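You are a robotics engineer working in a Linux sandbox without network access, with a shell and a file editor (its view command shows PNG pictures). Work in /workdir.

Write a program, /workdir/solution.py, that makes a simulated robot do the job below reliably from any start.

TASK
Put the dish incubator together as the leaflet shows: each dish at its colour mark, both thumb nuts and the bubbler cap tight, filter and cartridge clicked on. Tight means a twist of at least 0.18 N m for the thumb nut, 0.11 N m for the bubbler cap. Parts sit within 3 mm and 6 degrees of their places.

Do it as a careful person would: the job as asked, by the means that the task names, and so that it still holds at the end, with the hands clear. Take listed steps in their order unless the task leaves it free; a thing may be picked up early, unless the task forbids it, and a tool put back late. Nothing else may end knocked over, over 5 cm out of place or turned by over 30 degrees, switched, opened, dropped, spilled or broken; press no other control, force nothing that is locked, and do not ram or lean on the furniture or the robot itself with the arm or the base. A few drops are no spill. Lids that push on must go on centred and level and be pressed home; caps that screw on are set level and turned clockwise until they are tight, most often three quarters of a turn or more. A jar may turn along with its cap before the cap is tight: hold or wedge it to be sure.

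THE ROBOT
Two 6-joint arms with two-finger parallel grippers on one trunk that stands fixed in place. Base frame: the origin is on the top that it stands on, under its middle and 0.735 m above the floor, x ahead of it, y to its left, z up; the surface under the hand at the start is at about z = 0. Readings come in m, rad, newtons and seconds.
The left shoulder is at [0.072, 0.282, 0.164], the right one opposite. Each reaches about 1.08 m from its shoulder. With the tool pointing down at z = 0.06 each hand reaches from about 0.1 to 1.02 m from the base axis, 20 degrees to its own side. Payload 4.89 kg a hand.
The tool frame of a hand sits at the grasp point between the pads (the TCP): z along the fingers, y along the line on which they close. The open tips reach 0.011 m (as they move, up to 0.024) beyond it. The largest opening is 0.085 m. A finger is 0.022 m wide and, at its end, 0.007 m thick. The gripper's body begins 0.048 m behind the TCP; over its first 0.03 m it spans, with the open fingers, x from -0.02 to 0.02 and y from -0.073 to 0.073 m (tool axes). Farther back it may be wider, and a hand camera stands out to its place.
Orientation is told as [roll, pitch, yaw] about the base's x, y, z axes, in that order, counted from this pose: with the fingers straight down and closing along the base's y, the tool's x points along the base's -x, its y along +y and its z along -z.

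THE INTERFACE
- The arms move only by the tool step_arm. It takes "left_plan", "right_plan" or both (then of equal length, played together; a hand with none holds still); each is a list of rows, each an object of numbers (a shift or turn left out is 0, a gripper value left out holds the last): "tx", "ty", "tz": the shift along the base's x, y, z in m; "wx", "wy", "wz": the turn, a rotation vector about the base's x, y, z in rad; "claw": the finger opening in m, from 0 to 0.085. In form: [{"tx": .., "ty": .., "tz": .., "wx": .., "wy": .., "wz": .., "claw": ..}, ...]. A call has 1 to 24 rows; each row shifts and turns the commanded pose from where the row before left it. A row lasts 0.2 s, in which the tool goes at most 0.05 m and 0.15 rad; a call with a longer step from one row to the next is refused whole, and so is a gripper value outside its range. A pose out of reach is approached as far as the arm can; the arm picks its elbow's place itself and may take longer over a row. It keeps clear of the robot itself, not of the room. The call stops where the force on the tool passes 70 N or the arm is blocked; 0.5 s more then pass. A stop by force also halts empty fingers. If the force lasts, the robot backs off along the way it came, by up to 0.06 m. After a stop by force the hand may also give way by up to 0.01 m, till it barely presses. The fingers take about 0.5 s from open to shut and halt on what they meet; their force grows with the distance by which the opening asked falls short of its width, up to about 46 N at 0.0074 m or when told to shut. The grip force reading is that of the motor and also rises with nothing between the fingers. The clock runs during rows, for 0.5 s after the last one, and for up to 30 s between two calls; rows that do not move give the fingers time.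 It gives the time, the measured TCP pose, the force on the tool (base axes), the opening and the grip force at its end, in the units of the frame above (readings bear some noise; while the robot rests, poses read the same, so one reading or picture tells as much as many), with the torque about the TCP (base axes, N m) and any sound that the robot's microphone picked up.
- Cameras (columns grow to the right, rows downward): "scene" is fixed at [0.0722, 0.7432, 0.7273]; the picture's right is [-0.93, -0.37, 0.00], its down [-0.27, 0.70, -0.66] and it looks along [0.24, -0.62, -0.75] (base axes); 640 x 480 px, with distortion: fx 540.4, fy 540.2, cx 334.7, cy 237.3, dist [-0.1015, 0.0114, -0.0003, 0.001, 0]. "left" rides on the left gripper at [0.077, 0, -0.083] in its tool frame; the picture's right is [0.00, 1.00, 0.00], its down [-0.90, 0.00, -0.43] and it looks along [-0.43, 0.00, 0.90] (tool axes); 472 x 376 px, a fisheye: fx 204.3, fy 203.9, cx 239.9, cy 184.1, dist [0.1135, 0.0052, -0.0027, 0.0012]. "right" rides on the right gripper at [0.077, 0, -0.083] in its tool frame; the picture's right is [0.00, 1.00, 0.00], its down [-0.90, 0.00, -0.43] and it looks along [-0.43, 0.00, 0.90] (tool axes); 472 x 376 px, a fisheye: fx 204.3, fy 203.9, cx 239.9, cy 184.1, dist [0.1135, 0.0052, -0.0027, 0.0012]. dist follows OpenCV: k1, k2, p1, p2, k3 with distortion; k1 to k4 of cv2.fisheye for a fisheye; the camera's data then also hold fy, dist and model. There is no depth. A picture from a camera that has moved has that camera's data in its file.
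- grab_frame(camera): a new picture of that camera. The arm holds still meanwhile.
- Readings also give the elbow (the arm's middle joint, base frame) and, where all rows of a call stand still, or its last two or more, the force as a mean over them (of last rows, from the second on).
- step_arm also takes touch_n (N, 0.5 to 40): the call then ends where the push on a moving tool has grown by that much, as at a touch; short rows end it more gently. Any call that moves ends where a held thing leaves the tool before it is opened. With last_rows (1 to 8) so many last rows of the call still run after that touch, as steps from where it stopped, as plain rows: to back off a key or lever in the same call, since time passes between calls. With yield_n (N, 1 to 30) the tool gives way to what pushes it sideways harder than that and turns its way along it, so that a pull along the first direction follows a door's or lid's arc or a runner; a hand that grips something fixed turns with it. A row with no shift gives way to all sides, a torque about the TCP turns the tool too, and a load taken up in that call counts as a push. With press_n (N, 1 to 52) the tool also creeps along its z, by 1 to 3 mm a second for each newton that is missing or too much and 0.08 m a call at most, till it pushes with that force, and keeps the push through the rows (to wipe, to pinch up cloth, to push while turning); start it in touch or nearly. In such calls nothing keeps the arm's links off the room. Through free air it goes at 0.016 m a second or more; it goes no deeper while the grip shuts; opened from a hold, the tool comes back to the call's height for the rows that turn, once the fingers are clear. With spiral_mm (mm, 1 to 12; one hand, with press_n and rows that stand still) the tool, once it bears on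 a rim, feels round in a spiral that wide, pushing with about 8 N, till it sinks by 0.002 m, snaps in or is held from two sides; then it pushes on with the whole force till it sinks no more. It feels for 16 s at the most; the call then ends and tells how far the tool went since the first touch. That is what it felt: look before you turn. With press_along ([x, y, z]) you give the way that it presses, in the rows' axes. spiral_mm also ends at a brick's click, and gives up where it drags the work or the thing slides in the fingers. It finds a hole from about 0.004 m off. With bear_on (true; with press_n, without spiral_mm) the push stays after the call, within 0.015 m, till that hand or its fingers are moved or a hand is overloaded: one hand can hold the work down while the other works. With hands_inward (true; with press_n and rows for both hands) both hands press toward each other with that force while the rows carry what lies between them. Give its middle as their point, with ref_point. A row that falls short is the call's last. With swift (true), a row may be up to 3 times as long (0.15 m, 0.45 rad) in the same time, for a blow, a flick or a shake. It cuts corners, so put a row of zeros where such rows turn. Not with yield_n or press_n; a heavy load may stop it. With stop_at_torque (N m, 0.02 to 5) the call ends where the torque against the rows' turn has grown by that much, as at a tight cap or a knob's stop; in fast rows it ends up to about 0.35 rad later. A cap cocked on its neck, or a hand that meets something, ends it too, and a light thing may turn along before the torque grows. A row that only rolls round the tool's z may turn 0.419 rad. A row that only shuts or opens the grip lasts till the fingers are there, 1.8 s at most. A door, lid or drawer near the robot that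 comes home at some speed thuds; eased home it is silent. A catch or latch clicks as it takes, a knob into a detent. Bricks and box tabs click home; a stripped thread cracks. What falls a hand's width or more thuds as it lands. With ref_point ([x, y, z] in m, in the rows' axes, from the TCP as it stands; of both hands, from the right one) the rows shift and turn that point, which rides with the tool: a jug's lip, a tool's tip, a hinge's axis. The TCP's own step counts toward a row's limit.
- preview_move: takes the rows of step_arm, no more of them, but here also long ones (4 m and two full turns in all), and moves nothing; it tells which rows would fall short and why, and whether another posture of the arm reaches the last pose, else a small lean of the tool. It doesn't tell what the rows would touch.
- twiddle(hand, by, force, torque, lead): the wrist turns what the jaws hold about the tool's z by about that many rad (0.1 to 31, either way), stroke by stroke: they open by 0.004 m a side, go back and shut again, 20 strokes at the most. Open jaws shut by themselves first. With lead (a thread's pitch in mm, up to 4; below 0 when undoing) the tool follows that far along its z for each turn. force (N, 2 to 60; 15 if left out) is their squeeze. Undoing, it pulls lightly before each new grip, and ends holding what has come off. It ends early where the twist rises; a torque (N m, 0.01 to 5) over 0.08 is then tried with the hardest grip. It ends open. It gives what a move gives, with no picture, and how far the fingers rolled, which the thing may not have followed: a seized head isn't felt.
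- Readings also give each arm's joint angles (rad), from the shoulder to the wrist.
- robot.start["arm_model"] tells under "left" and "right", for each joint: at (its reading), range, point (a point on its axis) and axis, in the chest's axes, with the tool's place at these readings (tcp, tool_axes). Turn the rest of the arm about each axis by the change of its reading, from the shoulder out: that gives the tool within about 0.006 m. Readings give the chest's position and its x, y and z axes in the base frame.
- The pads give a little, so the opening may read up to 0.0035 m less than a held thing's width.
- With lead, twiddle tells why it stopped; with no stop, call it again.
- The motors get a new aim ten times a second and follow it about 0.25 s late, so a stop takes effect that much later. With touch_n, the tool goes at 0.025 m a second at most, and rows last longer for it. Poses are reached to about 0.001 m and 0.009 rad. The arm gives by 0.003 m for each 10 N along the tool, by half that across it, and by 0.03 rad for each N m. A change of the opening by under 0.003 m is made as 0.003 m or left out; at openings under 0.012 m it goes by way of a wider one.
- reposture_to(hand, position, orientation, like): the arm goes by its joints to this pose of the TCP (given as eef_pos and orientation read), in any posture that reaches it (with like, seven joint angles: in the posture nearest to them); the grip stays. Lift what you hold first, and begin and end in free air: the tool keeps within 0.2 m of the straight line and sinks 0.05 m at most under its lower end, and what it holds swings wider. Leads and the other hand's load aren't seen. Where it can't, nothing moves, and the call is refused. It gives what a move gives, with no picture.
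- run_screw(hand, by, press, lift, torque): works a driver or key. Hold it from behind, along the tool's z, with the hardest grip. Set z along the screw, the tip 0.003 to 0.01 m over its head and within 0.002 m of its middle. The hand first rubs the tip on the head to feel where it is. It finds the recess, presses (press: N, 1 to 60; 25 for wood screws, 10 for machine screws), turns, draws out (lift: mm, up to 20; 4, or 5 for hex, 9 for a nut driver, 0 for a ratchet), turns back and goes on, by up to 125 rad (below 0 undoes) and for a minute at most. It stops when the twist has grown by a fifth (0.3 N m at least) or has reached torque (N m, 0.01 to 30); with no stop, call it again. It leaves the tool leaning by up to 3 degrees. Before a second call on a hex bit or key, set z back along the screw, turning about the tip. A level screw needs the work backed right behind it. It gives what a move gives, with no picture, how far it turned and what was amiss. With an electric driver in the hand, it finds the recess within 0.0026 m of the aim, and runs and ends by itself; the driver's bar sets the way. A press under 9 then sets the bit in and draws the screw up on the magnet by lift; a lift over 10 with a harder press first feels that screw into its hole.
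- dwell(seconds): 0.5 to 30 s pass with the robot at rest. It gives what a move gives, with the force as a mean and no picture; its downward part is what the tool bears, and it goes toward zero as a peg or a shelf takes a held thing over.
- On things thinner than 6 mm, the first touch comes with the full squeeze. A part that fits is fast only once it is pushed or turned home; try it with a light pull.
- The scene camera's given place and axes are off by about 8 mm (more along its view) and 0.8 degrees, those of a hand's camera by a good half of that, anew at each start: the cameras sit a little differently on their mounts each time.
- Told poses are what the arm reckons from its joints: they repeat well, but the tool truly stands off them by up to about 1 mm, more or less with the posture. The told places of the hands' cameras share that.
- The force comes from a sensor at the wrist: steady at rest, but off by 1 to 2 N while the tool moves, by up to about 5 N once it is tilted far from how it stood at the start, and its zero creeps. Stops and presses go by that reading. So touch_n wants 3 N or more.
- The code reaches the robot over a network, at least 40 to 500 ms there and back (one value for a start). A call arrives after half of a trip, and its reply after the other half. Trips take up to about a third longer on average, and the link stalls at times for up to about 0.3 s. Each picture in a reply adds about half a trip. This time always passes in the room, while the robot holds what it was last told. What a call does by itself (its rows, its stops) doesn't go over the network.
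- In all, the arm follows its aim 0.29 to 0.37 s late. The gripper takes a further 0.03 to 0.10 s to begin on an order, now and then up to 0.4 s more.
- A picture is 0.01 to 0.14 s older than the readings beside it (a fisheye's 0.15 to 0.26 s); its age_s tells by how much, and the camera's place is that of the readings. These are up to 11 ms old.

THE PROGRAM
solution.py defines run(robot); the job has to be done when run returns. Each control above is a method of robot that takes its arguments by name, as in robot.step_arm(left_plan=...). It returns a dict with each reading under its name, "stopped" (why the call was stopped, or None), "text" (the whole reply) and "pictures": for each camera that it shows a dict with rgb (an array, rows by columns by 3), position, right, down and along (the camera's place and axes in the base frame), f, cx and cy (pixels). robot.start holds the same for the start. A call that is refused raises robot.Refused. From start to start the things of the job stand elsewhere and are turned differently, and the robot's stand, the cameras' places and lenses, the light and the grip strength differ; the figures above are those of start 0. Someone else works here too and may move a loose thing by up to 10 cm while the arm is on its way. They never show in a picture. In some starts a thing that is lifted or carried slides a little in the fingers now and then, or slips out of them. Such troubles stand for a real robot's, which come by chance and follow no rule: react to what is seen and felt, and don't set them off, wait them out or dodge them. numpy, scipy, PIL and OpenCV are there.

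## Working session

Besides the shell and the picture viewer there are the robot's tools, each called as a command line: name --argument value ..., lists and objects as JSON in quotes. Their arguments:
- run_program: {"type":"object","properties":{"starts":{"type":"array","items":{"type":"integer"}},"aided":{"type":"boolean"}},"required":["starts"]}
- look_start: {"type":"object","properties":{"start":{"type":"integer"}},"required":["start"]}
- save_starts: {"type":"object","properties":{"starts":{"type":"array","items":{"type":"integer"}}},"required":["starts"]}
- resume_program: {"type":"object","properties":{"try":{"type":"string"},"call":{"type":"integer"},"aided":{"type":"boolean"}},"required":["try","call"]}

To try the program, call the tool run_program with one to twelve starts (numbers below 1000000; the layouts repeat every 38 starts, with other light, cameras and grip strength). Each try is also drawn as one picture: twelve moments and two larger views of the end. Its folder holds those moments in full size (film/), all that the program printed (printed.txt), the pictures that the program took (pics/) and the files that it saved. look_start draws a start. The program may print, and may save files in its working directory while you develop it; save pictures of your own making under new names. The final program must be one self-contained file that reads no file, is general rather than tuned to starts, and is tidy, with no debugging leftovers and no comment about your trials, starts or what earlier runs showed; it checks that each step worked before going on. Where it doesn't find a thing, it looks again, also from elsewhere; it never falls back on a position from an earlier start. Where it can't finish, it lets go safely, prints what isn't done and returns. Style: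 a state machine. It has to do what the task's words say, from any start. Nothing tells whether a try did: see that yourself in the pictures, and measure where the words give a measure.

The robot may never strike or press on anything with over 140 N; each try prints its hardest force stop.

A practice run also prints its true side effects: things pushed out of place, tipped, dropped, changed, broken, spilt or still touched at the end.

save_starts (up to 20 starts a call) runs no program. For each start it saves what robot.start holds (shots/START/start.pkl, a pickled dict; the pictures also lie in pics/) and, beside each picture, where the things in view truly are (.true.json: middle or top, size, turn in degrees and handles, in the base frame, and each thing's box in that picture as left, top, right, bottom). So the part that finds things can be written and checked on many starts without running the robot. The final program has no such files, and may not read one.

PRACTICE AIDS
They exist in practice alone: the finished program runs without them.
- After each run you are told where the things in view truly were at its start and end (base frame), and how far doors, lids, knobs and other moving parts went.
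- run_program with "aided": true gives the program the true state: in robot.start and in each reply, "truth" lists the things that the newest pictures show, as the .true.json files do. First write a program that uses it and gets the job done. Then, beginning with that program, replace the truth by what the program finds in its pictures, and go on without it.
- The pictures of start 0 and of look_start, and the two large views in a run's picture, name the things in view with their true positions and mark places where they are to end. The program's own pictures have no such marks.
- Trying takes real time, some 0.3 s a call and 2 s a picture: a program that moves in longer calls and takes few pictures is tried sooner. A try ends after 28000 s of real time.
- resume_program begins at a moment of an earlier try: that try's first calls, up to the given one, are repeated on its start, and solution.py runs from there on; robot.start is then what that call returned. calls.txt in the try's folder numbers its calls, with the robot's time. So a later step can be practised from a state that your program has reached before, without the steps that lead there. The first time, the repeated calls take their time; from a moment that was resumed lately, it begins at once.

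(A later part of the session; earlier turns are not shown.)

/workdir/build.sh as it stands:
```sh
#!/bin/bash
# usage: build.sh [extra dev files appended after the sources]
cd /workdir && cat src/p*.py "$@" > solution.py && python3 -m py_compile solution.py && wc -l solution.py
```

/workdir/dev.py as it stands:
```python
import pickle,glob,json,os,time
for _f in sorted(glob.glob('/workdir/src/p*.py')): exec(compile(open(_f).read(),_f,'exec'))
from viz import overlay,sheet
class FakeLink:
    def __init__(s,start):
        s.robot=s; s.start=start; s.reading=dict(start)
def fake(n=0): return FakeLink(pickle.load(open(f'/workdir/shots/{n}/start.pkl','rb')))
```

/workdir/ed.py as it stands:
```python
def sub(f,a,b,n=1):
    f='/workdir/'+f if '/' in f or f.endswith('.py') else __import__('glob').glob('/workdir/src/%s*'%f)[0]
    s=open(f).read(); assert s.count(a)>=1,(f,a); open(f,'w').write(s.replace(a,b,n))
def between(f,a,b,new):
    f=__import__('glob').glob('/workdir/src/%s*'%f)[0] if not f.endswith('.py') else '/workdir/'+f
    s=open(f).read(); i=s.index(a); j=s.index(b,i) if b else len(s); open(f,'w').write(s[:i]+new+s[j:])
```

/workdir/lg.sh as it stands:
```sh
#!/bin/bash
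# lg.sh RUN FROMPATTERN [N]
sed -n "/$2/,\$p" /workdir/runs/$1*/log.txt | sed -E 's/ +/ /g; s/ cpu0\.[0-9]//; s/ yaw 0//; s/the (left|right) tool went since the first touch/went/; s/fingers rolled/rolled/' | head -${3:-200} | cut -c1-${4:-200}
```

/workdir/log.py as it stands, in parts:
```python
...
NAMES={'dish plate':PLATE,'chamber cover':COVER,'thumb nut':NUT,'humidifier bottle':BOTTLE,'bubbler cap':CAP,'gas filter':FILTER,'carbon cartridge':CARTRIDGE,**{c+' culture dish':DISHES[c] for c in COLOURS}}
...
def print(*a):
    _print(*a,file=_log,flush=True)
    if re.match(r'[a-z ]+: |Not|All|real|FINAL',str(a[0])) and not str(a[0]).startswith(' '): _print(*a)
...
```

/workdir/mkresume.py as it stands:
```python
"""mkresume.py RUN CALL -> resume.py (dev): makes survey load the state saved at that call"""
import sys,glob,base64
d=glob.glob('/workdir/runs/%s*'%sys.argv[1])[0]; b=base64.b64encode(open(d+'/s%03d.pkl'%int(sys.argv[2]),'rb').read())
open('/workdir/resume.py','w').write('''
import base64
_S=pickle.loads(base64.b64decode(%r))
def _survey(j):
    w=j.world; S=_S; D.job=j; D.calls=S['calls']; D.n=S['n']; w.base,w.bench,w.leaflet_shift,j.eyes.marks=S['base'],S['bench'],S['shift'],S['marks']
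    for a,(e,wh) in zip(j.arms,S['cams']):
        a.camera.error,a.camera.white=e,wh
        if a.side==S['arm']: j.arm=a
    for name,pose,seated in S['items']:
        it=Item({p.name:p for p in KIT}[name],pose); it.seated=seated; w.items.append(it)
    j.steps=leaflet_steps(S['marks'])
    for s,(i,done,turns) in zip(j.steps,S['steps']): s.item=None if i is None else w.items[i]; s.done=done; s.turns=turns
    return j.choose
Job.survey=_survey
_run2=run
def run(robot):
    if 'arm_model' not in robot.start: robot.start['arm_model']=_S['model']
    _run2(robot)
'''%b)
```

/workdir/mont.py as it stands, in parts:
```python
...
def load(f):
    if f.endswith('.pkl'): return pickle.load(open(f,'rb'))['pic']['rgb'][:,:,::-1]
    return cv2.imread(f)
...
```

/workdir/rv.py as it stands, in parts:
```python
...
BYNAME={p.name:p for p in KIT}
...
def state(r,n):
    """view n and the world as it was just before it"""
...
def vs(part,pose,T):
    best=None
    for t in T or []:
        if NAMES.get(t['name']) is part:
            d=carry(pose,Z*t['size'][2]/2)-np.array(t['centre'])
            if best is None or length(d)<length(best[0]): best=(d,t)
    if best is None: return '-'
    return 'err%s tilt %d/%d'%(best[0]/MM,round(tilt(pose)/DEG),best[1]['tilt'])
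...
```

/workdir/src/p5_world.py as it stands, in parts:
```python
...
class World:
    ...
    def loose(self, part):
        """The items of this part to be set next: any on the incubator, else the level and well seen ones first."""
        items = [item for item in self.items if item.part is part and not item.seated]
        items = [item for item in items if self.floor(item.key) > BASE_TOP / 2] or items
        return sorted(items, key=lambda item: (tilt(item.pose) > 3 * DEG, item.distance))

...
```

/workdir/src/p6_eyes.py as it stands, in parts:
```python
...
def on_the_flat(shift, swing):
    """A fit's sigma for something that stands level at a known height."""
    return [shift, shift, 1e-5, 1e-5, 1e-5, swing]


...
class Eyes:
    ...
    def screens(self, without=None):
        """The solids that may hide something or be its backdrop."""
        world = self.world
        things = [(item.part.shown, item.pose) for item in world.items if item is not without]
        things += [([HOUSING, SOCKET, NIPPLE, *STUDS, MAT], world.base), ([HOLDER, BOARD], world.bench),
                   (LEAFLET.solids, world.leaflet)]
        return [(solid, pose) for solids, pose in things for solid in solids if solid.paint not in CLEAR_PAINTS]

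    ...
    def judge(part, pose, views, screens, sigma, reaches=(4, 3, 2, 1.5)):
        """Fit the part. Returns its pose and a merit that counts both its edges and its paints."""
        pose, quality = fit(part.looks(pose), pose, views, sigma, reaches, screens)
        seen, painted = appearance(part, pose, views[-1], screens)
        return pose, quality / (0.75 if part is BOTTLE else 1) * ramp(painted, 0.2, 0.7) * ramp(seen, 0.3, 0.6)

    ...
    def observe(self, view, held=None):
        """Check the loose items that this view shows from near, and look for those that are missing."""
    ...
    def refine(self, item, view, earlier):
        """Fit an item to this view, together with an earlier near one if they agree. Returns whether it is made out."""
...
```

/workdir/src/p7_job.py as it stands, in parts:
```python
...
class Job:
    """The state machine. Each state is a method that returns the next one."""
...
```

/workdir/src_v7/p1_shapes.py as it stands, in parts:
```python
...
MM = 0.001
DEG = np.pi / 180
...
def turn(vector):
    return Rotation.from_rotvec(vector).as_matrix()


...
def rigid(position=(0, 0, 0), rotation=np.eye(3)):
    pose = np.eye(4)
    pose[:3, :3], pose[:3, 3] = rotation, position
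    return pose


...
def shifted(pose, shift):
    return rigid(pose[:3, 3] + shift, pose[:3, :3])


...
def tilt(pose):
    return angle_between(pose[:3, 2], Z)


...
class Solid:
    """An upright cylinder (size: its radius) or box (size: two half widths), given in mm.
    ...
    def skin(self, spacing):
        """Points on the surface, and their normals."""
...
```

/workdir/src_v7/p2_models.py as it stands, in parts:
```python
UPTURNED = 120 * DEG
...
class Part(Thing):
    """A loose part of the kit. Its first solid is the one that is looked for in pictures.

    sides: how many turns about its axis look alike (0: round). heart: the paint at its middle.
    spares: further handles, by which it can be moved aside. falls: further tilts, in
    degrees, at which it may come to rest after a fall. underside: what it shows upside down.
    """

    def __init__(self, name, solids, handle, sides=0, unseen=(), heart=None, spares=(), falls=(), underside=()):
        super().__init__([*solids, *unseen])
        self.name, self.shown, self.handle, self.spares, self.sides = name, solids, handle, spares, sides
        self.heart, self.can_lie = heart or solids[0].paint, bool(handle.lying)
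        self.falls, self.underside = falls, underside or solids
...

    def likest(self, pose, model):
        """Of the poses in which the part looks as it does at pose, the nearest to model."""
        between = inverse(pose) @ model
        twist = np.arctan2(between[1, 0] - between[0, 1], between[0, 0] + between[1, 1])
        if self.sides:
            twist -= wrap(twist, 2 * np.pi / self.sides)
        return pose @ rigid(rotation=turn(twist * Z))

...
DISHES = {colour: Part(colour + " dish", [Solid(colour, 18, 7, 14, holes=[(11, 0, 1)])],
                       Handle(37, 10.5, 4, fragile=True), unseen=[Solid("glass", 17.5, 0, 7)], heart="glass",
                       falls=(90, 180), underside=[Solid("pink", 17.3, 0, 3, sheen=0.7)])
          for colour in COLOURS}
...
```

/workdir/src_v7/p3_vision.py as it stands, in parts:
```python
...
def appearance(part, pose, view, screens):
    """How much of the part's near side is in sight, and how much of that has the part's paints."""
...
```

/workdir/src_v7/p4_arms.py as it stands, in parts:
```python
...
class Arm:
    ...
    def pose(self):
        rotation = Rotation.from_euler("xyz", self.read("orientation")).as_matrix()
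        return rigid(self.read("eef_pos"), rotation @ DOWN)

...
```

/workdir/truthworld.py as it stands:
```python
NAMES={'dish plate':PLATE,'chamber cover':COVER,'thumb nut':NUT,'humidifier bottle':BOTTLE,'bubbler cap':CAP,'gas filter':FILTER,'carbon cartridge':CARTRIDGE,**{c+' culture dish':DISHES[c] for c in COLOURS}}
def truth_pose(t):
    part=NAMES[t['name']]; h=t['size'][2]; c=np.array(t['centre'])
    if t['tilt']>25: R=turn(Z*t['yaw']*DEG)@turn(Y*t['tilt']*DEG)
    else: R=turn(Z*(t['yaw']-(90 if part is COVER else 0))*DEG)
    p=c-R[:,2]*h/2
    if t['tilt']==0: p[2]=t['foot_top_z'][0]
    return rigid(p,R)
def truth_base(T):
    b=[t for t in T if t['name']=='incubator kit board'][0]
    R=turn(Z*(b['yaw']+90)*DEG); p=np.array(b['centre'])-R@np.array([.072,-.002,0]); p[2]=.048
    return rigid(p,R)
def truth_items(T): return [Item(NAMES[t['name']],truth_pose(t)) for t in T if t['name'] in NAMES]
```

View /workdir/view/a.png

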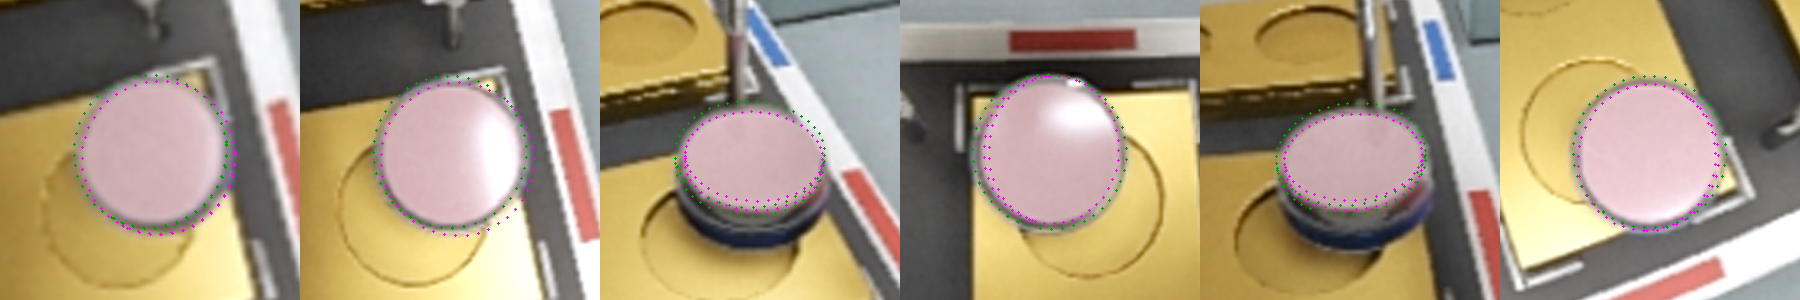

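```bash
cd /workdir && cat > t70.py <<'E'
from rv import *
from multiprocessing import Pool
def find(r):
    out=[]
    for f in sorted(glob.glob(r+'/v*.pkl')):
        try: x=pickle.load(open(f,'rb'))
        except Exception: continue
        if not isinstance(x,dict) or x.get('label') not in ('inspect','approach'): continue
        for t in x['truth'] or []:
            if 'culture' in t['name'] and t['tilt']>140 and x['part']==NAMES[t['name']].name: out.append((r,int(f[-7:-4]),x['part']))
    return out
def one(a):
    r,n,name=a; P=BYNAME[name]; out='%s %d'%(r[-14:],n)
    for rad in (17.3,16.6,16.2):
        s=Solid("pink",rad,0.5,3,sheen=.7); P.underside=[s]; P.skins[s]=s.skin(4*MM)
        v,w,e=state(r,n); w.upset.add(P); e.observe(v); L=w.loose(P)
        ok=L and e.refine(L[0],v,None)
        out+=' | %s'%('%s %.2f'%(vs(P,L[0].pose,v.truth),e.judge(P,L[0].pose,[v],e.screens(L[0]),on_the_flat(1e-4,1e-4))[1]) if ok else None)
    return out
if __name__=='__main__':
    p=Pool(2); C=sum(p.map(find,[r for r in sorted(glob.glob('/workdir/runs/0*')) if r[14:17]>='027']),[])
    for o in p.map(one,C): print(o)
E
time python3 t70.py
```

```text
s/043_start185 22 | err[ 1.2 -1.8 -2.2] tilt 163/180 0.67 | err[ 1.4 -1.   0. ] tilt 180/180 0.66 | err[ 1.2 -1.3  0. ] tilt 180/180 0.65
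s/043_start185 23 | err[ 3.   8.1 -9.8] tilt 175/180 0.63 | err[ 2.1  4.9 -6.4] tilt 177/180 0.63 | err[ 2.1  5.1 -6.4] tilt 178/180 0.58
s/043_start185 24 | err[ 1.5  0.1 -5.6] tilt 160/180 0.61 | err[-0.1 -0.9 -6.9] tilt 175/180 0.72 | err[-0.4 -0.5 -4.4] tilt 172/180 0.74
s/043_start185 26 | err[ 1.5 -0.4  0. ] tilt 180/180 0.53 | err[1.4 0.1 0. ] tilt 180/180 0.71 | err[ 1.4 -1.   0. ] tilt 180/180 0.68
s/043_start185 27 | err[-0.5  8.  -8.9] tilt 176/180 0.55 | err[-0.3  5.3 -6.2] tilt 176/180 0.63 | err[-0.2  4.6 -5.5] tilt 177/180 0.65
s/043_start185 28 | err[-1.1 -0.8 -5.9] tilt 163/180 0.62 | err[ 0.2 -1.4 -7.8] tilt 177/180 0.77 | err[-0.5 -0.5  0. ] tilt 180/180 0.49
s/043_start185 30 | err[ 0.9 -0.  -6.6] tilt 172/180 0.69 | err[-0.3  0.3 -7.4] tilt 177/180 0.86 | err[ 1.2 -0.7  0. ] tilt 180/180 0.73
s/043_start185 32 | err[-0.2 -0.3  0. ] tilt 180/180 0.61 | err[-0.   0.5  0. ] tilt 180/180 0.68 | err[0.2 0.4 0. ] tilt 180/180 0.70
s/043_start185 33 | err[  3.5   8.3 -10.6] tilt 176/180 0.69 | err[ 2.   3.8 -5.8] tilt 176/180 0.70 | err[ 2.2  4.8 -6.5] tilt 178/180 0.69
real	0m37.890s
user	0m29.215s
sys	0m2.750s
```

```bash
cd /workdir && sed -i "s/(17.3,16.6,16.2)/(17.3,15.9,15.6)/; s/not in ('inspect','approach')/not in ('inspect','approach','seek')/; s/if r\[14:17\]>='027'/if r[14:17]>='020'/" t70.py && time python3 t70.py 2>&1 | tail -50
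```

```text
ns/029_start83 25 | err[ 1.1 -1.9  2. ] tilt 180/174 0.46 | err[ 1.1 -0.4  2. ] tilt 180/174 0.71 | err[ 0.4 -0.5  2. ] tilt 180/174 0.75
ns/029_start83 26 | err[0.6 0.5 2. ] tilt 180/174 0.54 | err[ 1.  -1.1  2. ] tilt 180/174 0.82 | err[ 1.  -1.1  2. ] tilt 180/174 0.93
ns/029_start83 27 | err[-2.  1.  2.] tilt 180/174 0.43 | err[-0.6 -0.   2. ] tilt 180/174 0.57 | err[-0.7 -0.1  2. ] tilt 180/174 0.61
ns/029_start83 28 | None | None | None
ns/029_start83 29 | None | None | None
ns/029_start83 30 | None | err[-0.1  0.8 -0.3] tilt 164/174 0.68 | err[-0.1  0.8 -0.1] tilt 167/174 0.70
ns/029_start83 31 | err[-1.7 -3.9  2. ] tilt 180/174 0.57 | err[ 0.3 -2.6  2. ] tilt 180/174 0.76 | err[ 0.3 -2.6  2. ] tilt 180/174 0.81
ns/029_start83 32 | err[-0.8  4.5  2. ] tilt 180/174 0.62 | err[0.1 3.4 2. ] tilt 180/174 0.63 | err[0.4 3.  2. ] tilt 180/174 0.65
ns/029_start83 33 | err[-4.8 -3.   2. ] tilt 180/174 0.59 | err[-3.3 -2.7  2. ] tilt 180/174 0.62 | err[-3.1 -2.7  2. ] tilt 180/174 0.63
ns/029_start83 34 | None | None | None
ns/029_start83 35 | err[ 1.  -5.9  2. ] tilt 180/174 0.70 | err[ 1.8 -3.8  2. ] tilt 180/174 0.83 | err[ 1.9 -3.9  2. ] tilt 180/174 0.85
ns/029_start83 36 | err[-1.3  6.2  2. ] tilt 180/174 0.45 | err[-2.3  5.7  2. ] tilt 180/174 0.65 | err[-2.2  5.3  2. ] tilt 180/174 0.68
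s/043_start185 20 | None | None | None
s/043_start185 21 | err[ 1.7 -1.7  0. ] tilt 180/180 0.69 | err[ 0.6 -0.2  0. ] tilt 180/180 0.86 | err[ 0.7 -0.3  0. ] tilt 180/180 0.86
s/043_start185 22 | err[ 1.2 -1.8 -2.2] tilt 163/180 0.67 | err[ 0.4 -0.9  0. ] tilt 180/180 0.67 | err[ 0.2 -0.9  0. ] tilt 180/180 0.80
s/043_start185 23 | err[ 3.   8.1 -9.8] tilt 175/180 0.63 | err[ 0.9 -0.7  0. ] tilt 180/180 0.41 | err[ 0.7 -0.8  0. ] tilt 180/180 0.47
s/043_start185 24 | err[ 1.5  0.1 -5.6] tilt 160/180 0.61 | err[-0.4 -0.5  0. ] tilt 180/180 0.66 | err[-0.4 -0.5  0. ] tilt 180/180 0.74
s/043_start185 25 | err[1.6 0.  0. ] tilt 180/180 0.61 | err[0.3 0.1 0. ] tilt 180/180 0.69 | err[ 0.1 -0.1  0. ] tilt 180/180 0.70
s/043_start185 26 | err[ 1.5 -0.4  0. ] tilt 180/180 0.53 | err[ 0.8 -0.6  0. ] tilt 180/180 0.71 | err[ 0.5 -0.6  0. ] tilt 180/180 0.76
s/043_start185 27 | err[-0.5  8.  -8.9] tilt 176/180 0.55 | err[-0.1  3.4 -4.3] tilt 177/180 0.64 | err[ 0.5 -0.8  0. ] tilt 180/180 0.47
s/043_start185 28 | err[-1.1 -0.8 -5.9] tilt 163/180 0.62 | err[-0.6 -0.4  0. ] tilt 180/180 0.69 | err[-0.6 -0.4  0. ] tilt 180/180 0.81
s/043_start185 29 | err[ 1.5 -0.6  0. ] tilt 180/180 0.58 | err[ 0.  -0.3  0. ] tilt 180/180 0.90 | err[ 0.  -0.3  0. ] tilt 180/180 0.91
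s/043_start185 30 | err[ 0.9 -0.  -6.6] tilt 172/180 0.69 | err[ 0.4 -0.2  0. ] tilt 180/180 0.82 | err[ 0.4 -0.2  0. ] tilt 180/180 0.89
s/043_start185 31 | err[0.5 1.  0. ] tilt 180/180 0.60 | err[-0.2 -0.5  0. ] tilt 180/180 0.76 | err[-0.3 -0.5  0. ] tilt 180/180 0.84
s/043_start185 32 | err[-0.2 -0.3  0. ] tilt 180/180 0.61 | err[0.2 0.1 0. ] tilt 180/180 0.67 | err[-0.5 -0.4  0. ] tilt 180/180 0.76
s/043_start185 33 | err[  3.5   8.3 -10.6] tilt 176/180 0.69 | err[ 0.9 -0.4  0. ] tilt 180/180 0.50 | err[ 0.6 -0.8  0. ] tilt 180/180 0.58
real	0m46.300s
user	1m16.098s
sys	0m1.716s
```

```bash
cd /workdir && python3 - <<'E'
from ed import *
sub('p2','Solid("pink", 17.3, 0, 3, sheen=0.7)','Solid("pink", 15.6, 0.5, 3, sheen=0.7)')
E
ls runs/043_start185/s*.pkl | head -8; python3 mkresume.py 043_start185 94; cat > upto.py <<'E'

_ch=Job.choose
def _choose(self):
    if self.steps[2].done: return self.finish
    return _ch(self)
Job.choose=_choose
E
./build.sh log.py resume.py upto.py; grep -A3 "lower stop" runs/043_start176/log.txt | cut -c1-200; ./lg.sh 043_start176 'all the way' 12
```

```text
runs/043_start185/s030.pkl
runs/043_start185/s053.pkl
runs/043_start185/s078.pkl
runs/043_start185/s094.pkl
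runs/043_start185/s110.pkl
runs/043_start185/s114.pkl
runs/043_start185/s126.pkl
runs/043_start185/s130.pkl
2288 solution.py
     lower stop [-0.6  0.2 12.8] [-0.6  0.7  0.3] [-10. -10.   3.]
grip     dish plate  c68 v16 t129 r277 cpu0.0 w 75.9
dish plate: the right hand did not get all the way down
recover  dish plate  c69 v16 t131 r279 cpu0.0 
dish plate: the right hand did not get all the way down
recover dish plate c69 v16 t131 r279 
inspect dish plate c75 v16 t142 r303 cpu4.3 
plan dish plate c79 v17 t152 r318 right lean 15/15 gap 7.6/7.7 aside False
approach dish plate c84 v17 t162 r338 cpu4.3 err[ 1.1 -0.6 -0.5] tilt 0/0 yaw -0
grip dish plate c87 v18 t172 r355 w 55.9
deliver dish plate c91 v18 t179 r375 hold err[-0.1 0.2 0.4] tilt 0/1 base[0.4 0.2]
 feel True [-0.4 -0.4 0.8] F [ 0.8 -0.9 -2.2]
seat dish plate c96 v19 t190 r397 
 settle dish plate m 0.55 d[ 0.6 -0.1 -0. ] a0.6 err[-0.1 -0.3 -0.5] tilt 0/0 yaw -0 base[0.6 0.1]
check dish plate c97 v19 t190 r408 cpu6.3 
inspect blue dish c101 v20 t201 r433 cpu3.0 
```

resume_program --try "043_start185" --call 94 --aided true

```text
start 185: the program ran to its end; ended at 368 s after 113 calls; force stops 0; side effects: none; picture: runs/044_start185/film.png
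truly, at the start (base frame, m): dish plate middle [0.216, 0.216, 0.015], turned 86.0 degrees; dish plate middle [0.272, 0.346, 0.015], turned 12.0 degrees; blue culture dish middle [0.282, -0.251, 0.015], turned -84.0 degrees; red culture dish middle [0.34, -0.179, 0.015], turned -84.0 degrees; green culture dish middle [0.349, -0.265, 0.015], turned -128.0 degrees; yellow culture dish middle [0.276, -0.186, 0.015], turned -84.0 degrees; chamber cover middle [0.422, 0.253, 0.037], turned 94.0 degrees; humidifier bottle middle [0.275, -0.37, 0.042], turned 44.0 degrees; thumb nut middle [0.289, -0.317, 0.015], turned -84.0 degrees; thumb nut middle [0.334, -0.33, 0.015], turned -77.0 degrees; bubbler cap middle [0.435, -0.325, 0.025], turned -59.0 degrees; gas filter middle [0.415, -0.197, 0.024], turned -169.0 degrees; carbon cartridge middle [0.52, -0.181, 0.021], turned -84.0 degrees; incubator leaflet middle [0.629, 0.041, 0.133], turned -84.0 degrees; incubator kit board middle [0.361, 0.014, 0.023], turned -84.0 degrees; incubator base middle [0.29, 0.006, 0.055], turned -84.0 degrees
truly, at the end (base frame, m): dish plate middle [0.279, 0.101, 0.055], turned 96.0 degrees; dish plate middle [0.288, 0.015, 0.055], turned -84.0 degrees; blue culture dish middle [0.443, 0.024, 0.027], turned 180.0 degrees; red culture dish middle [0.34, -0.179, 0.015], turned -84.0 degrees; green culture dish middle [0.349, -0.265, 0.015], turned -128.0 degrees; yellow culture dish middle [0.276, -0.186, 0.015], turned -84.0 degrees; chamber cover middle [0.422, 0.253, 0.037], turned 94.0 degrees; humidifier bottle middle [0.275, -0.37, 0.042], turned 44.0 degrees; thumb nut middle [0.289, -0.317, 0.015], turned -84.0 degrees; thumb nut middle [0.334, -0.33, 0.015], turned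 -77.0 degrees; bubbler cap middle [0.42, -0.335, 0.025], turned -149.0 degrees; gas filter middle [0.415, -0.197, 0.024], turned -169.0 degrees; carbon cartridge middle [0.517, -0.182, 0.021], turned -169.0 degrees
blue dish: it lies otherwise than it seemed
blue dish: it is no longer where it was seen
blue dish: it is no longer where it was seen
blue dish: it lies otherwise than it seemed
blue dish: it is no longer where it was seen
blue dish: it lies otherwise than it seemed
blue dish: it is no longer where it was seen
Not done: blue dish, red dish, green dish, yellow dish, cover, thumb nut, thumb nut, bottle, bubbler cap, gas filter, cartridge
real 351 s, calls 207, pictures 40
```

```bash
cd /workdir && ./lg.sh 044_start185 'seek' 60 200; python3 rv.py 044_start185 24 25 26 27 28 29
```

```text
seek blue dish c98 v20 t182 r331 
inspect blue dish c101 v21 t184 r336 cpu1.1 
plan blue dish c103 v22 t184 r375 cpu16.1 right lean 30/60 gap 7.1/3.4 aside True
approach blue dish c107 v22 t207 r385 cpu1.1 err[ 0.2 -0.6 0. ] tilt 180/180
grip blue dish c110 v23 t215 r397 w 36.4
put_aside blue dish c117 v23 t233 r440 
inspect blue dish c121 v23 t240 r453 cpu1.0 
plan blue dish c123 v24 t240 r457 right lean 45/45 gap 6.0/4.5 aside False
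approach blue dish c127 v24 t248 r468 cpu1.1 err[ 0.9 6.5 -1.1] tilt 90/90
blue dish: it lies otherwise than it seemed
recover blue dish c128 v25 t251 r472 
inspect blue dish c132 v25 t256 r482 
plan blue dish c134 v26 t256 r487 cpu1.2 right lean 45/45 gap 6.0/4.5 aside False
approach blue dish c138 v26 t263 r496 err[ 0.5 6.5 -1.1] tilt 90/90
blue dish: it is no longer where it was seen
recover blue dish c139 v27 t265 r498 
seek blue dish c143 v27 t271 r510 
inspect blue dish c146 v28 t274 r516 
plan blue dish c148 v29 t274 r520 cpu1.2 right lean 45/45 gap 6.0/4.5 aside False
approach blue dish c152 v29 t283 r530 err[ 0. 6.2 -1.1] tilt 90/90
blue dish: it is no longer where it was seen
recover blue dish c153 v30 t285 r533 
seek blue dish c157 v30 t290 r542 
inspect blue dish c160 v31 t293 r549 
plan blue dish c162 v32 t293 r552 right lean 45/45 gap 6.0/4.5 aside False
approach blue dish c166 v32 t300 r561 cpu1.1 err[ 0.5 6.8 -1.1] tilt 90/90
blue dish: it lies otherwise than it seemed
recover blue dish c167 v33 t303 r565 
inspect blue dish c171 v33 t310 r576 
plan blue dish c173 v34 t310 r581 cpu1.1 right lean 45/45 gap 6.0/4.5 aside False
approach blue dish c177 v34 t319 r595 err[-0.3 6.2 -1.1] tilt 90/90
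blue dish: it is no longer where it was seen
recover blue dish c178 v35 t321 r598 
seek blue dish c182 v35 t327 r607 
inspect blue dish c185 v36 t330 r613 
plan blue dish c187 v37 t330 r617 right lean 45/45 gap 6.0/4.5 aside False
approach blue dish c191 v37 t337 r628 cpu1.0 err[ 0.3 6.6 -1.1] tilt 90/90
blue dish: it lies otherwise than it seemed
recover blue dish c192 v38 t340 r631 
inspect blue dish c198 v38 t350 r647 
plan blue dish c200 v39 t350 r652 cpu1.2 right lean 45/45 gap 6.0/4.5 aside False
approach blue dish c205 v39 t362 r667 err[-0.1 6.2 -1.1] tilt 90/90
blue dish: it is no longer where it was seen
give_up blue dish c205 v40 t362 r667 
Not done: blue dish, red dish, green dish, yellow dish, cover, thumb nut, thumb nut, bottle, bubbler cap, gas filter, cartridge
finish blue dish c207 v40 t368 r674 
real 351 s, calls 207, pictures 40
```

View /workdir/view/a.png

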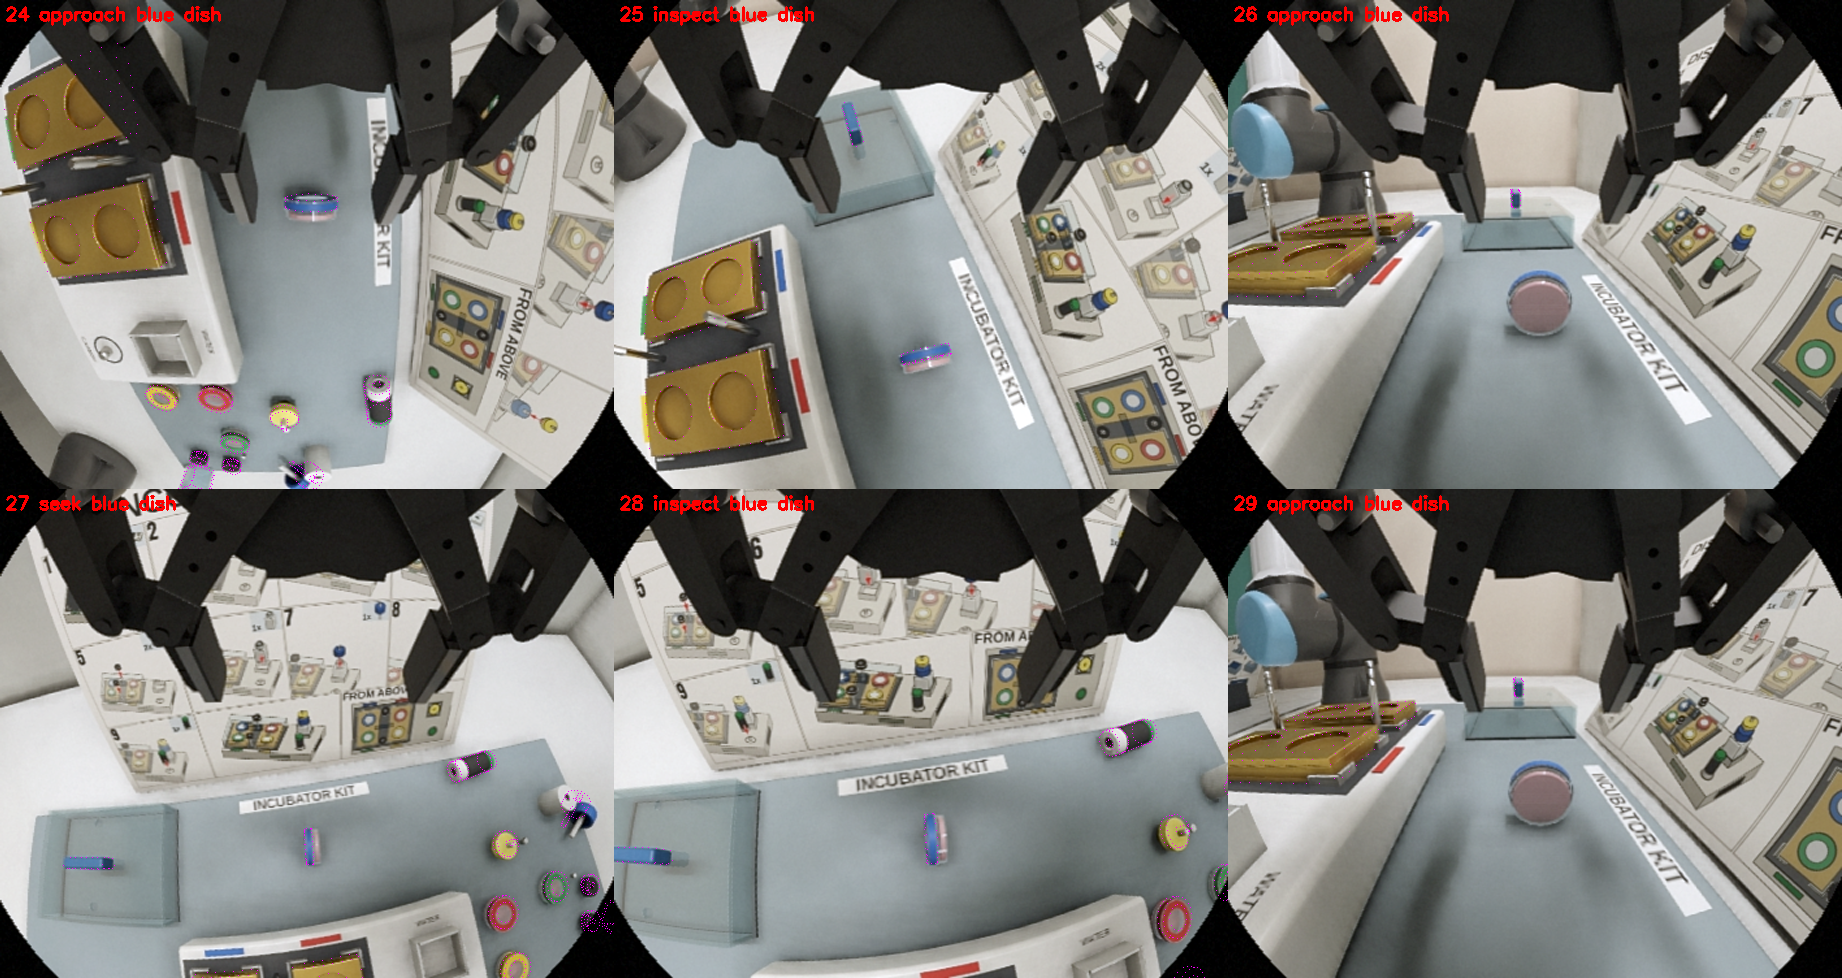

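```bash
cd /workdir && python3 - <<'E'
from ed import *
between('p2','    spares: further handles','    def likest','''    spares: further handles, by which it can be moved aside. falls: further tilts, in degrees, at
    which it may come to rest after a fall. flank: what more it shows on its side. underside: what
    it shows upside down.
    """

    def __init__(self, name, solids, handle, sides=0, unseen=(), heart=None, spares=(), falls=(), flank=(),
                 underside=()):
        super().__init__([*solids, *unseen])
        self.name, self.shown, self.handle, self.spares, self.sides = name, solids, handle, spares, sides
        self.heart, self.can_lie = heart or solids[0].paint, bool(handle.lying)
        self.falls, self.flank, self.underside = falls, [*solids, *flank], underside or solids
        self.skins = {solid: solid.skin(max(4 * MM, solid.half.max() / 6))
                      for solid in [*self.solids, *flank, *underside]}
        self.skin = np.vstack([self.skins[solid][0] for solid in self.solids])

    def looks(self, pose):
        """The solids by which the part is known at this pose."""
        return self.underside if tilt(pose) > UPTURNED else self.flank if tilt(pose) > 60 * DEG else self.shown

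''')
sub('p2','''falls=(90, 180), underside=[Solid("pink", 15.6, 0.5, 3, sheen=0.7)])''','''falls=(90, 180), flank=[Solid("pink", 15.6, 0.7, 6, sheen=0.7)],
                       underside=[Solid("pink", 15.6, 0.5, 3, sheen=0.7)])''')
E
cat > t71.py <<'E'
from rv import *
from multiprocessing import Pool
def find(r):
    out=[]
    for f in sorted(glob.glob(r+'/v*.pkl')):
        try: x=pickle.load(open(f,'rb'))
        except Exception: continue
        if not isinstance(x,dict) or x.get('label') not in ('inspect','approach','seek'): continue
        for t in x['truth'] or []:
            if 'culture' in t['name'] and 50<t['tilt']<140 and x['part']==NAMES[t['name']].name: out.append((r,int(f[-7:-4]),x['part']))
    return out
def one(a):
    r,n,name=a; P=BYNAME[name]; out='%s %d'%(r[-12:],n)
    for s in (None,Solid("pink",15.6,0.7,6,sheen=.7),Solid("pink",16,0.7,4.5,sheen=.7)):
        P.flank=P.shown+[s]*bool(s)
        if s: P.skins[s]=s.skin(4*MM)
        v,w,e=state(r,n); w.upset.add(P); L=w.loose(P); ea=L[0].view if L else None; e.observe(v); L=w.loose(P)
        ok=L and e.refine(L[0],v,ea)
        out+=' | %s'%('%s %.2f'%(vs(P,L[0].pose,v.truth),e.judge(P,L[0].pose,[v],e.screens(L[0]),on_the_flat(1e-4,1e-4))[1]) if ok else None)
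    return out
if __name__=='__main__':
    p=Pool(2); C=sum(p.map(find,[r for r in sorted(glob.glob('/workdir/runs/0*')) if r[14:17]>='020']),[])
    for o in p.map(one,C): print(o)
E
time python3 t71.py
```

```text
044_start185 23 | err[ 0.3 -0.1 -1.1] tilt 90/90 0.68 | err[-0.5 -0.7 -1.1] tilt 90/90 0.45 | err[-0.4 -0.8 -1.1] tilt 90/90 0.49
044_start185 24 | err[ 0.9  6.5 -1.1] tilt 90/90 0.43 | err[ 0.6 -0.5 -1.1] tilt 90/90 0.40 | err[ 0.9 -0.6 -1.1] tilt 90/90 0.38
044_start185 25 | err[ 0.5  6.5 -1.1] tilt 90/90 0.53 | err[ 0.3 -0.5 -1.1] tilt 90/90 0.45 | err[ 0.5 -0.4 -1.1] tilt 90/90 0.51
044_start185 26 | None | None | None
044_start185 27 | err[-0.2  6.4 -1.1] tilt 90/90 0.67 | err[-0.4 -0.7 -1.1] tilt 90/90 0.59 | err[-0.4 -0.6 -1.1] tilt 90/90 0.55
044_start185 28 | err[ 0.   6.2 -1.1] tilt 90/90 0.69 | err[-0.8 -0.8 -1.1] tilt 90/90 0.56 | err[-0.2 -0.8 -1.1] tilt 90/90 0.56
044_start185 29 | None | None | None
044_start185 30 | err[-0.5 -0.7 -1.1] tilt 90/90 0.66 | err[-0.6 -0.3 -1.1] tilt 90/90 0.60 | err[-0.4 -0.2 -1.1] tilt 90/90 0.62
044_start185 31 | err[-0.4 -0.6 -1.1] tilt 90/90 0.44 | err[-0.7 -0.5 -1.1] tilt 90/90 0.47 | err[-0.5 -0.4 -1.1] tilt 90/90 0.53
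044_start185 32 | err[ 0.5  6.8 -1.1] tilt 90/90 0.43 | err[ 0.3 -0.4 -1.1] tilt 90/90 0.39 | err[ 0.5 -0.3 -1.1] tilt 90/90 0.38
044_start185 33 | err[-0.3  6.2 -1.1] tilt 90/90 0.53 | err[ 0.2 -1.8 -1.8] tilt 95/90 0.60 | err[-0.7 -0.6 -1.1] tilt 90/90 0.51
044_start185 34 | None | None | None
044_start185 35 | err[-0.3 -0.3 -1.1] tilt 90/90 0.65 | err[-0.3 -0.4 -1.1] tilt 90/90 0.57 | err[-0.3 -0.4 -1.1] tilt 90/90 0.64
044_start185 36 | err[-0.3 -0.3 -1.1] tilt 90/90 0.59 | err[-0.4 -0.3 -1.1] tilt 90/90 0.59 | err[-0.6 -0.3 -1.1] tilt 90/90 0.61
044_start185 37 | err[ 0.3  6.6 -1.1] tilt 90/90 0.46 | err[ 0.2 -0.4 -1.1] tilt 90/90 0.39 | err[ 0.1 -0.4 -1.1] tilt 90/90 0.37
044_start185 38 | err[-0.1  6.2 -1.1] tilt 90/90 0.57 | err[-0.  -0.8 -1.1] tilt 90/90 0.46 | err[-0.3 -0.7 -1.1] tilt 90/90 0.50
044_start185 39 | None | None | None
real	0m23.670s
user	0m38.931s
sys	0m1.920s
```

```bash
cd /workdir && cat > t72.py <<'E'
from rv import *
r='044_start185'; P=DISHES['blue']
tp=rigid((.443,.024-.007,.027),turn(-np.pi/2*X)); V=[state(r,n) for n in (23,24,25,27,28,32,37)]
for lid in [(18,7,14),(18.6,7,14),(18.6,8,14),(18.6,9,14),(19,8,14)]:
  for pk in [(15.6,.7,6),(16,1,5),(17,1,7)]:
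    P.flank=[Solid('blue',*lid,holes=[(11,0,1)]),Solid('pink',*pk,sheen=.7)]
    for s in P.flank: P.skins[s]=s.skin(4*MM)
    o=[]
    for v,w,e in V:
        sc=e.screens(w.loose(P)[0] if w.loose(P) else None); p,m=e.judge(P,shifted(tp,-.5*MM*Z),[v],sc,on_the_flat(3*MM,5*DEG)); o.append('%.2f(%.2f)'%(m,appearance(P,p,v,sc)[1]))
    print(lid,pk,*o)
E
python3 t72.py
```

```text
(18, 7, 14) (15.6, 0.7, 6) 0.46(0.89) 0.40(0.81) 0.49(0.92) 0.59(0.95) 0.56(0.95) 0.40(0.88) 0.40(0.83)
(18, 7, 14) (16, 1, 5) 0.48(0.88) 0.38(0.84) 0.52(0.92) 0.57(0.95) 0.58(0.94) 0.39(0.90) 0.39(0.85)
(18, 7, 14) (17, 1, 7) 0.41(0.73) 0.34(0.65) 0.47(0.73) 0.59(0.88) 0.58(0.88) 0.39(0.76) 0.37(0.69)
(18.6, 7, 14) (15.6, 0.7, 6) 0.46(0.89) 0.41(0.82) 0.46(0.92) 0.58(0.95) 0.57(0.96) 0.40(0.91) 0.41(0.83)
(18.6, 7, 14) (16, 1, 5) 0.46(0.87) 0.39(0.85) 0.51(0.92) 0.56(0.94) 0.57(0.94) 0.40(0.91) 0.39(0.85)
(18.6, 7, 14) (17, 1, 7) 0.42(0.74) 0.34(0.64) 0.45(0.70) 0.57(0.89) 0.56(0.86) 0.37(0.67) 0.34(0.65)
(18.6, 8, 14) (15.6, 0.7, 6) 0.55(0.89) 0.38(0.90) 0.56(0.92) 0.63(0.95) 0.57(0.94) 0.38(0.91) 0.38(0.90)
(18.6, 8, 14) (16, 1, 5) 0.60(0.87) 0.40(0.88) 0.63(0.93) 0.59(0.95) 0.58(0.93) 0.39(0.90) 0.40(0.89)
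(18.6, 8, 14) (17, 1, 7) 0.52(0.73) 0.35(0.79) 0.53(0.71) 0.60(0.91) 0.54(0.86) 0.35(0.80) 0.36(0.76)
(18.6, 9, 14) (15.6, 0.7, 6) 0.55(0.81) 0.41(0.85) 0.56(0.89) 0.57(0.93) 0.52(0.89) 0.39(0.86) 0.41(0.84)
(18.6, 9, 14) (16, 1, 5) 0.61(0.81) 0.40(0.81) 0.64(0.90) 0.57(0.92) 0.51(0.89) 0.40(0.82) 0.40(0.78)
(18.6, 9, 14) (17, 1, 7) 0.49(0.65) 0.27(0.57) 0.46(0.62) 0.59(0.86) 0.49(0.75) 0.26(0.56) 0.25(0.54)
(19, 8, 14) (15.6, 0.7, 6) 0.53(0.88) 0.40(0.89) 0.52(0.91) 0.61(0.94) 0.56(0.94) 0.40(0.90) 0.39(0.89)
(19, 8, 14) (16, 1, 5) 0.57(0.87) 0.40(0.87) 0.61(0.92) 0.56(0.94) 0.56(0.93) 0.40(0.89) 0.39(0.87)
(19, 8, 14) (17, 1, 7) 0.50(0.73) 0.35(0.81) 0.49(0.70) 0.58(0.91) 0.50(0.86) 0.38(0.81) 0.36(0.76)
```

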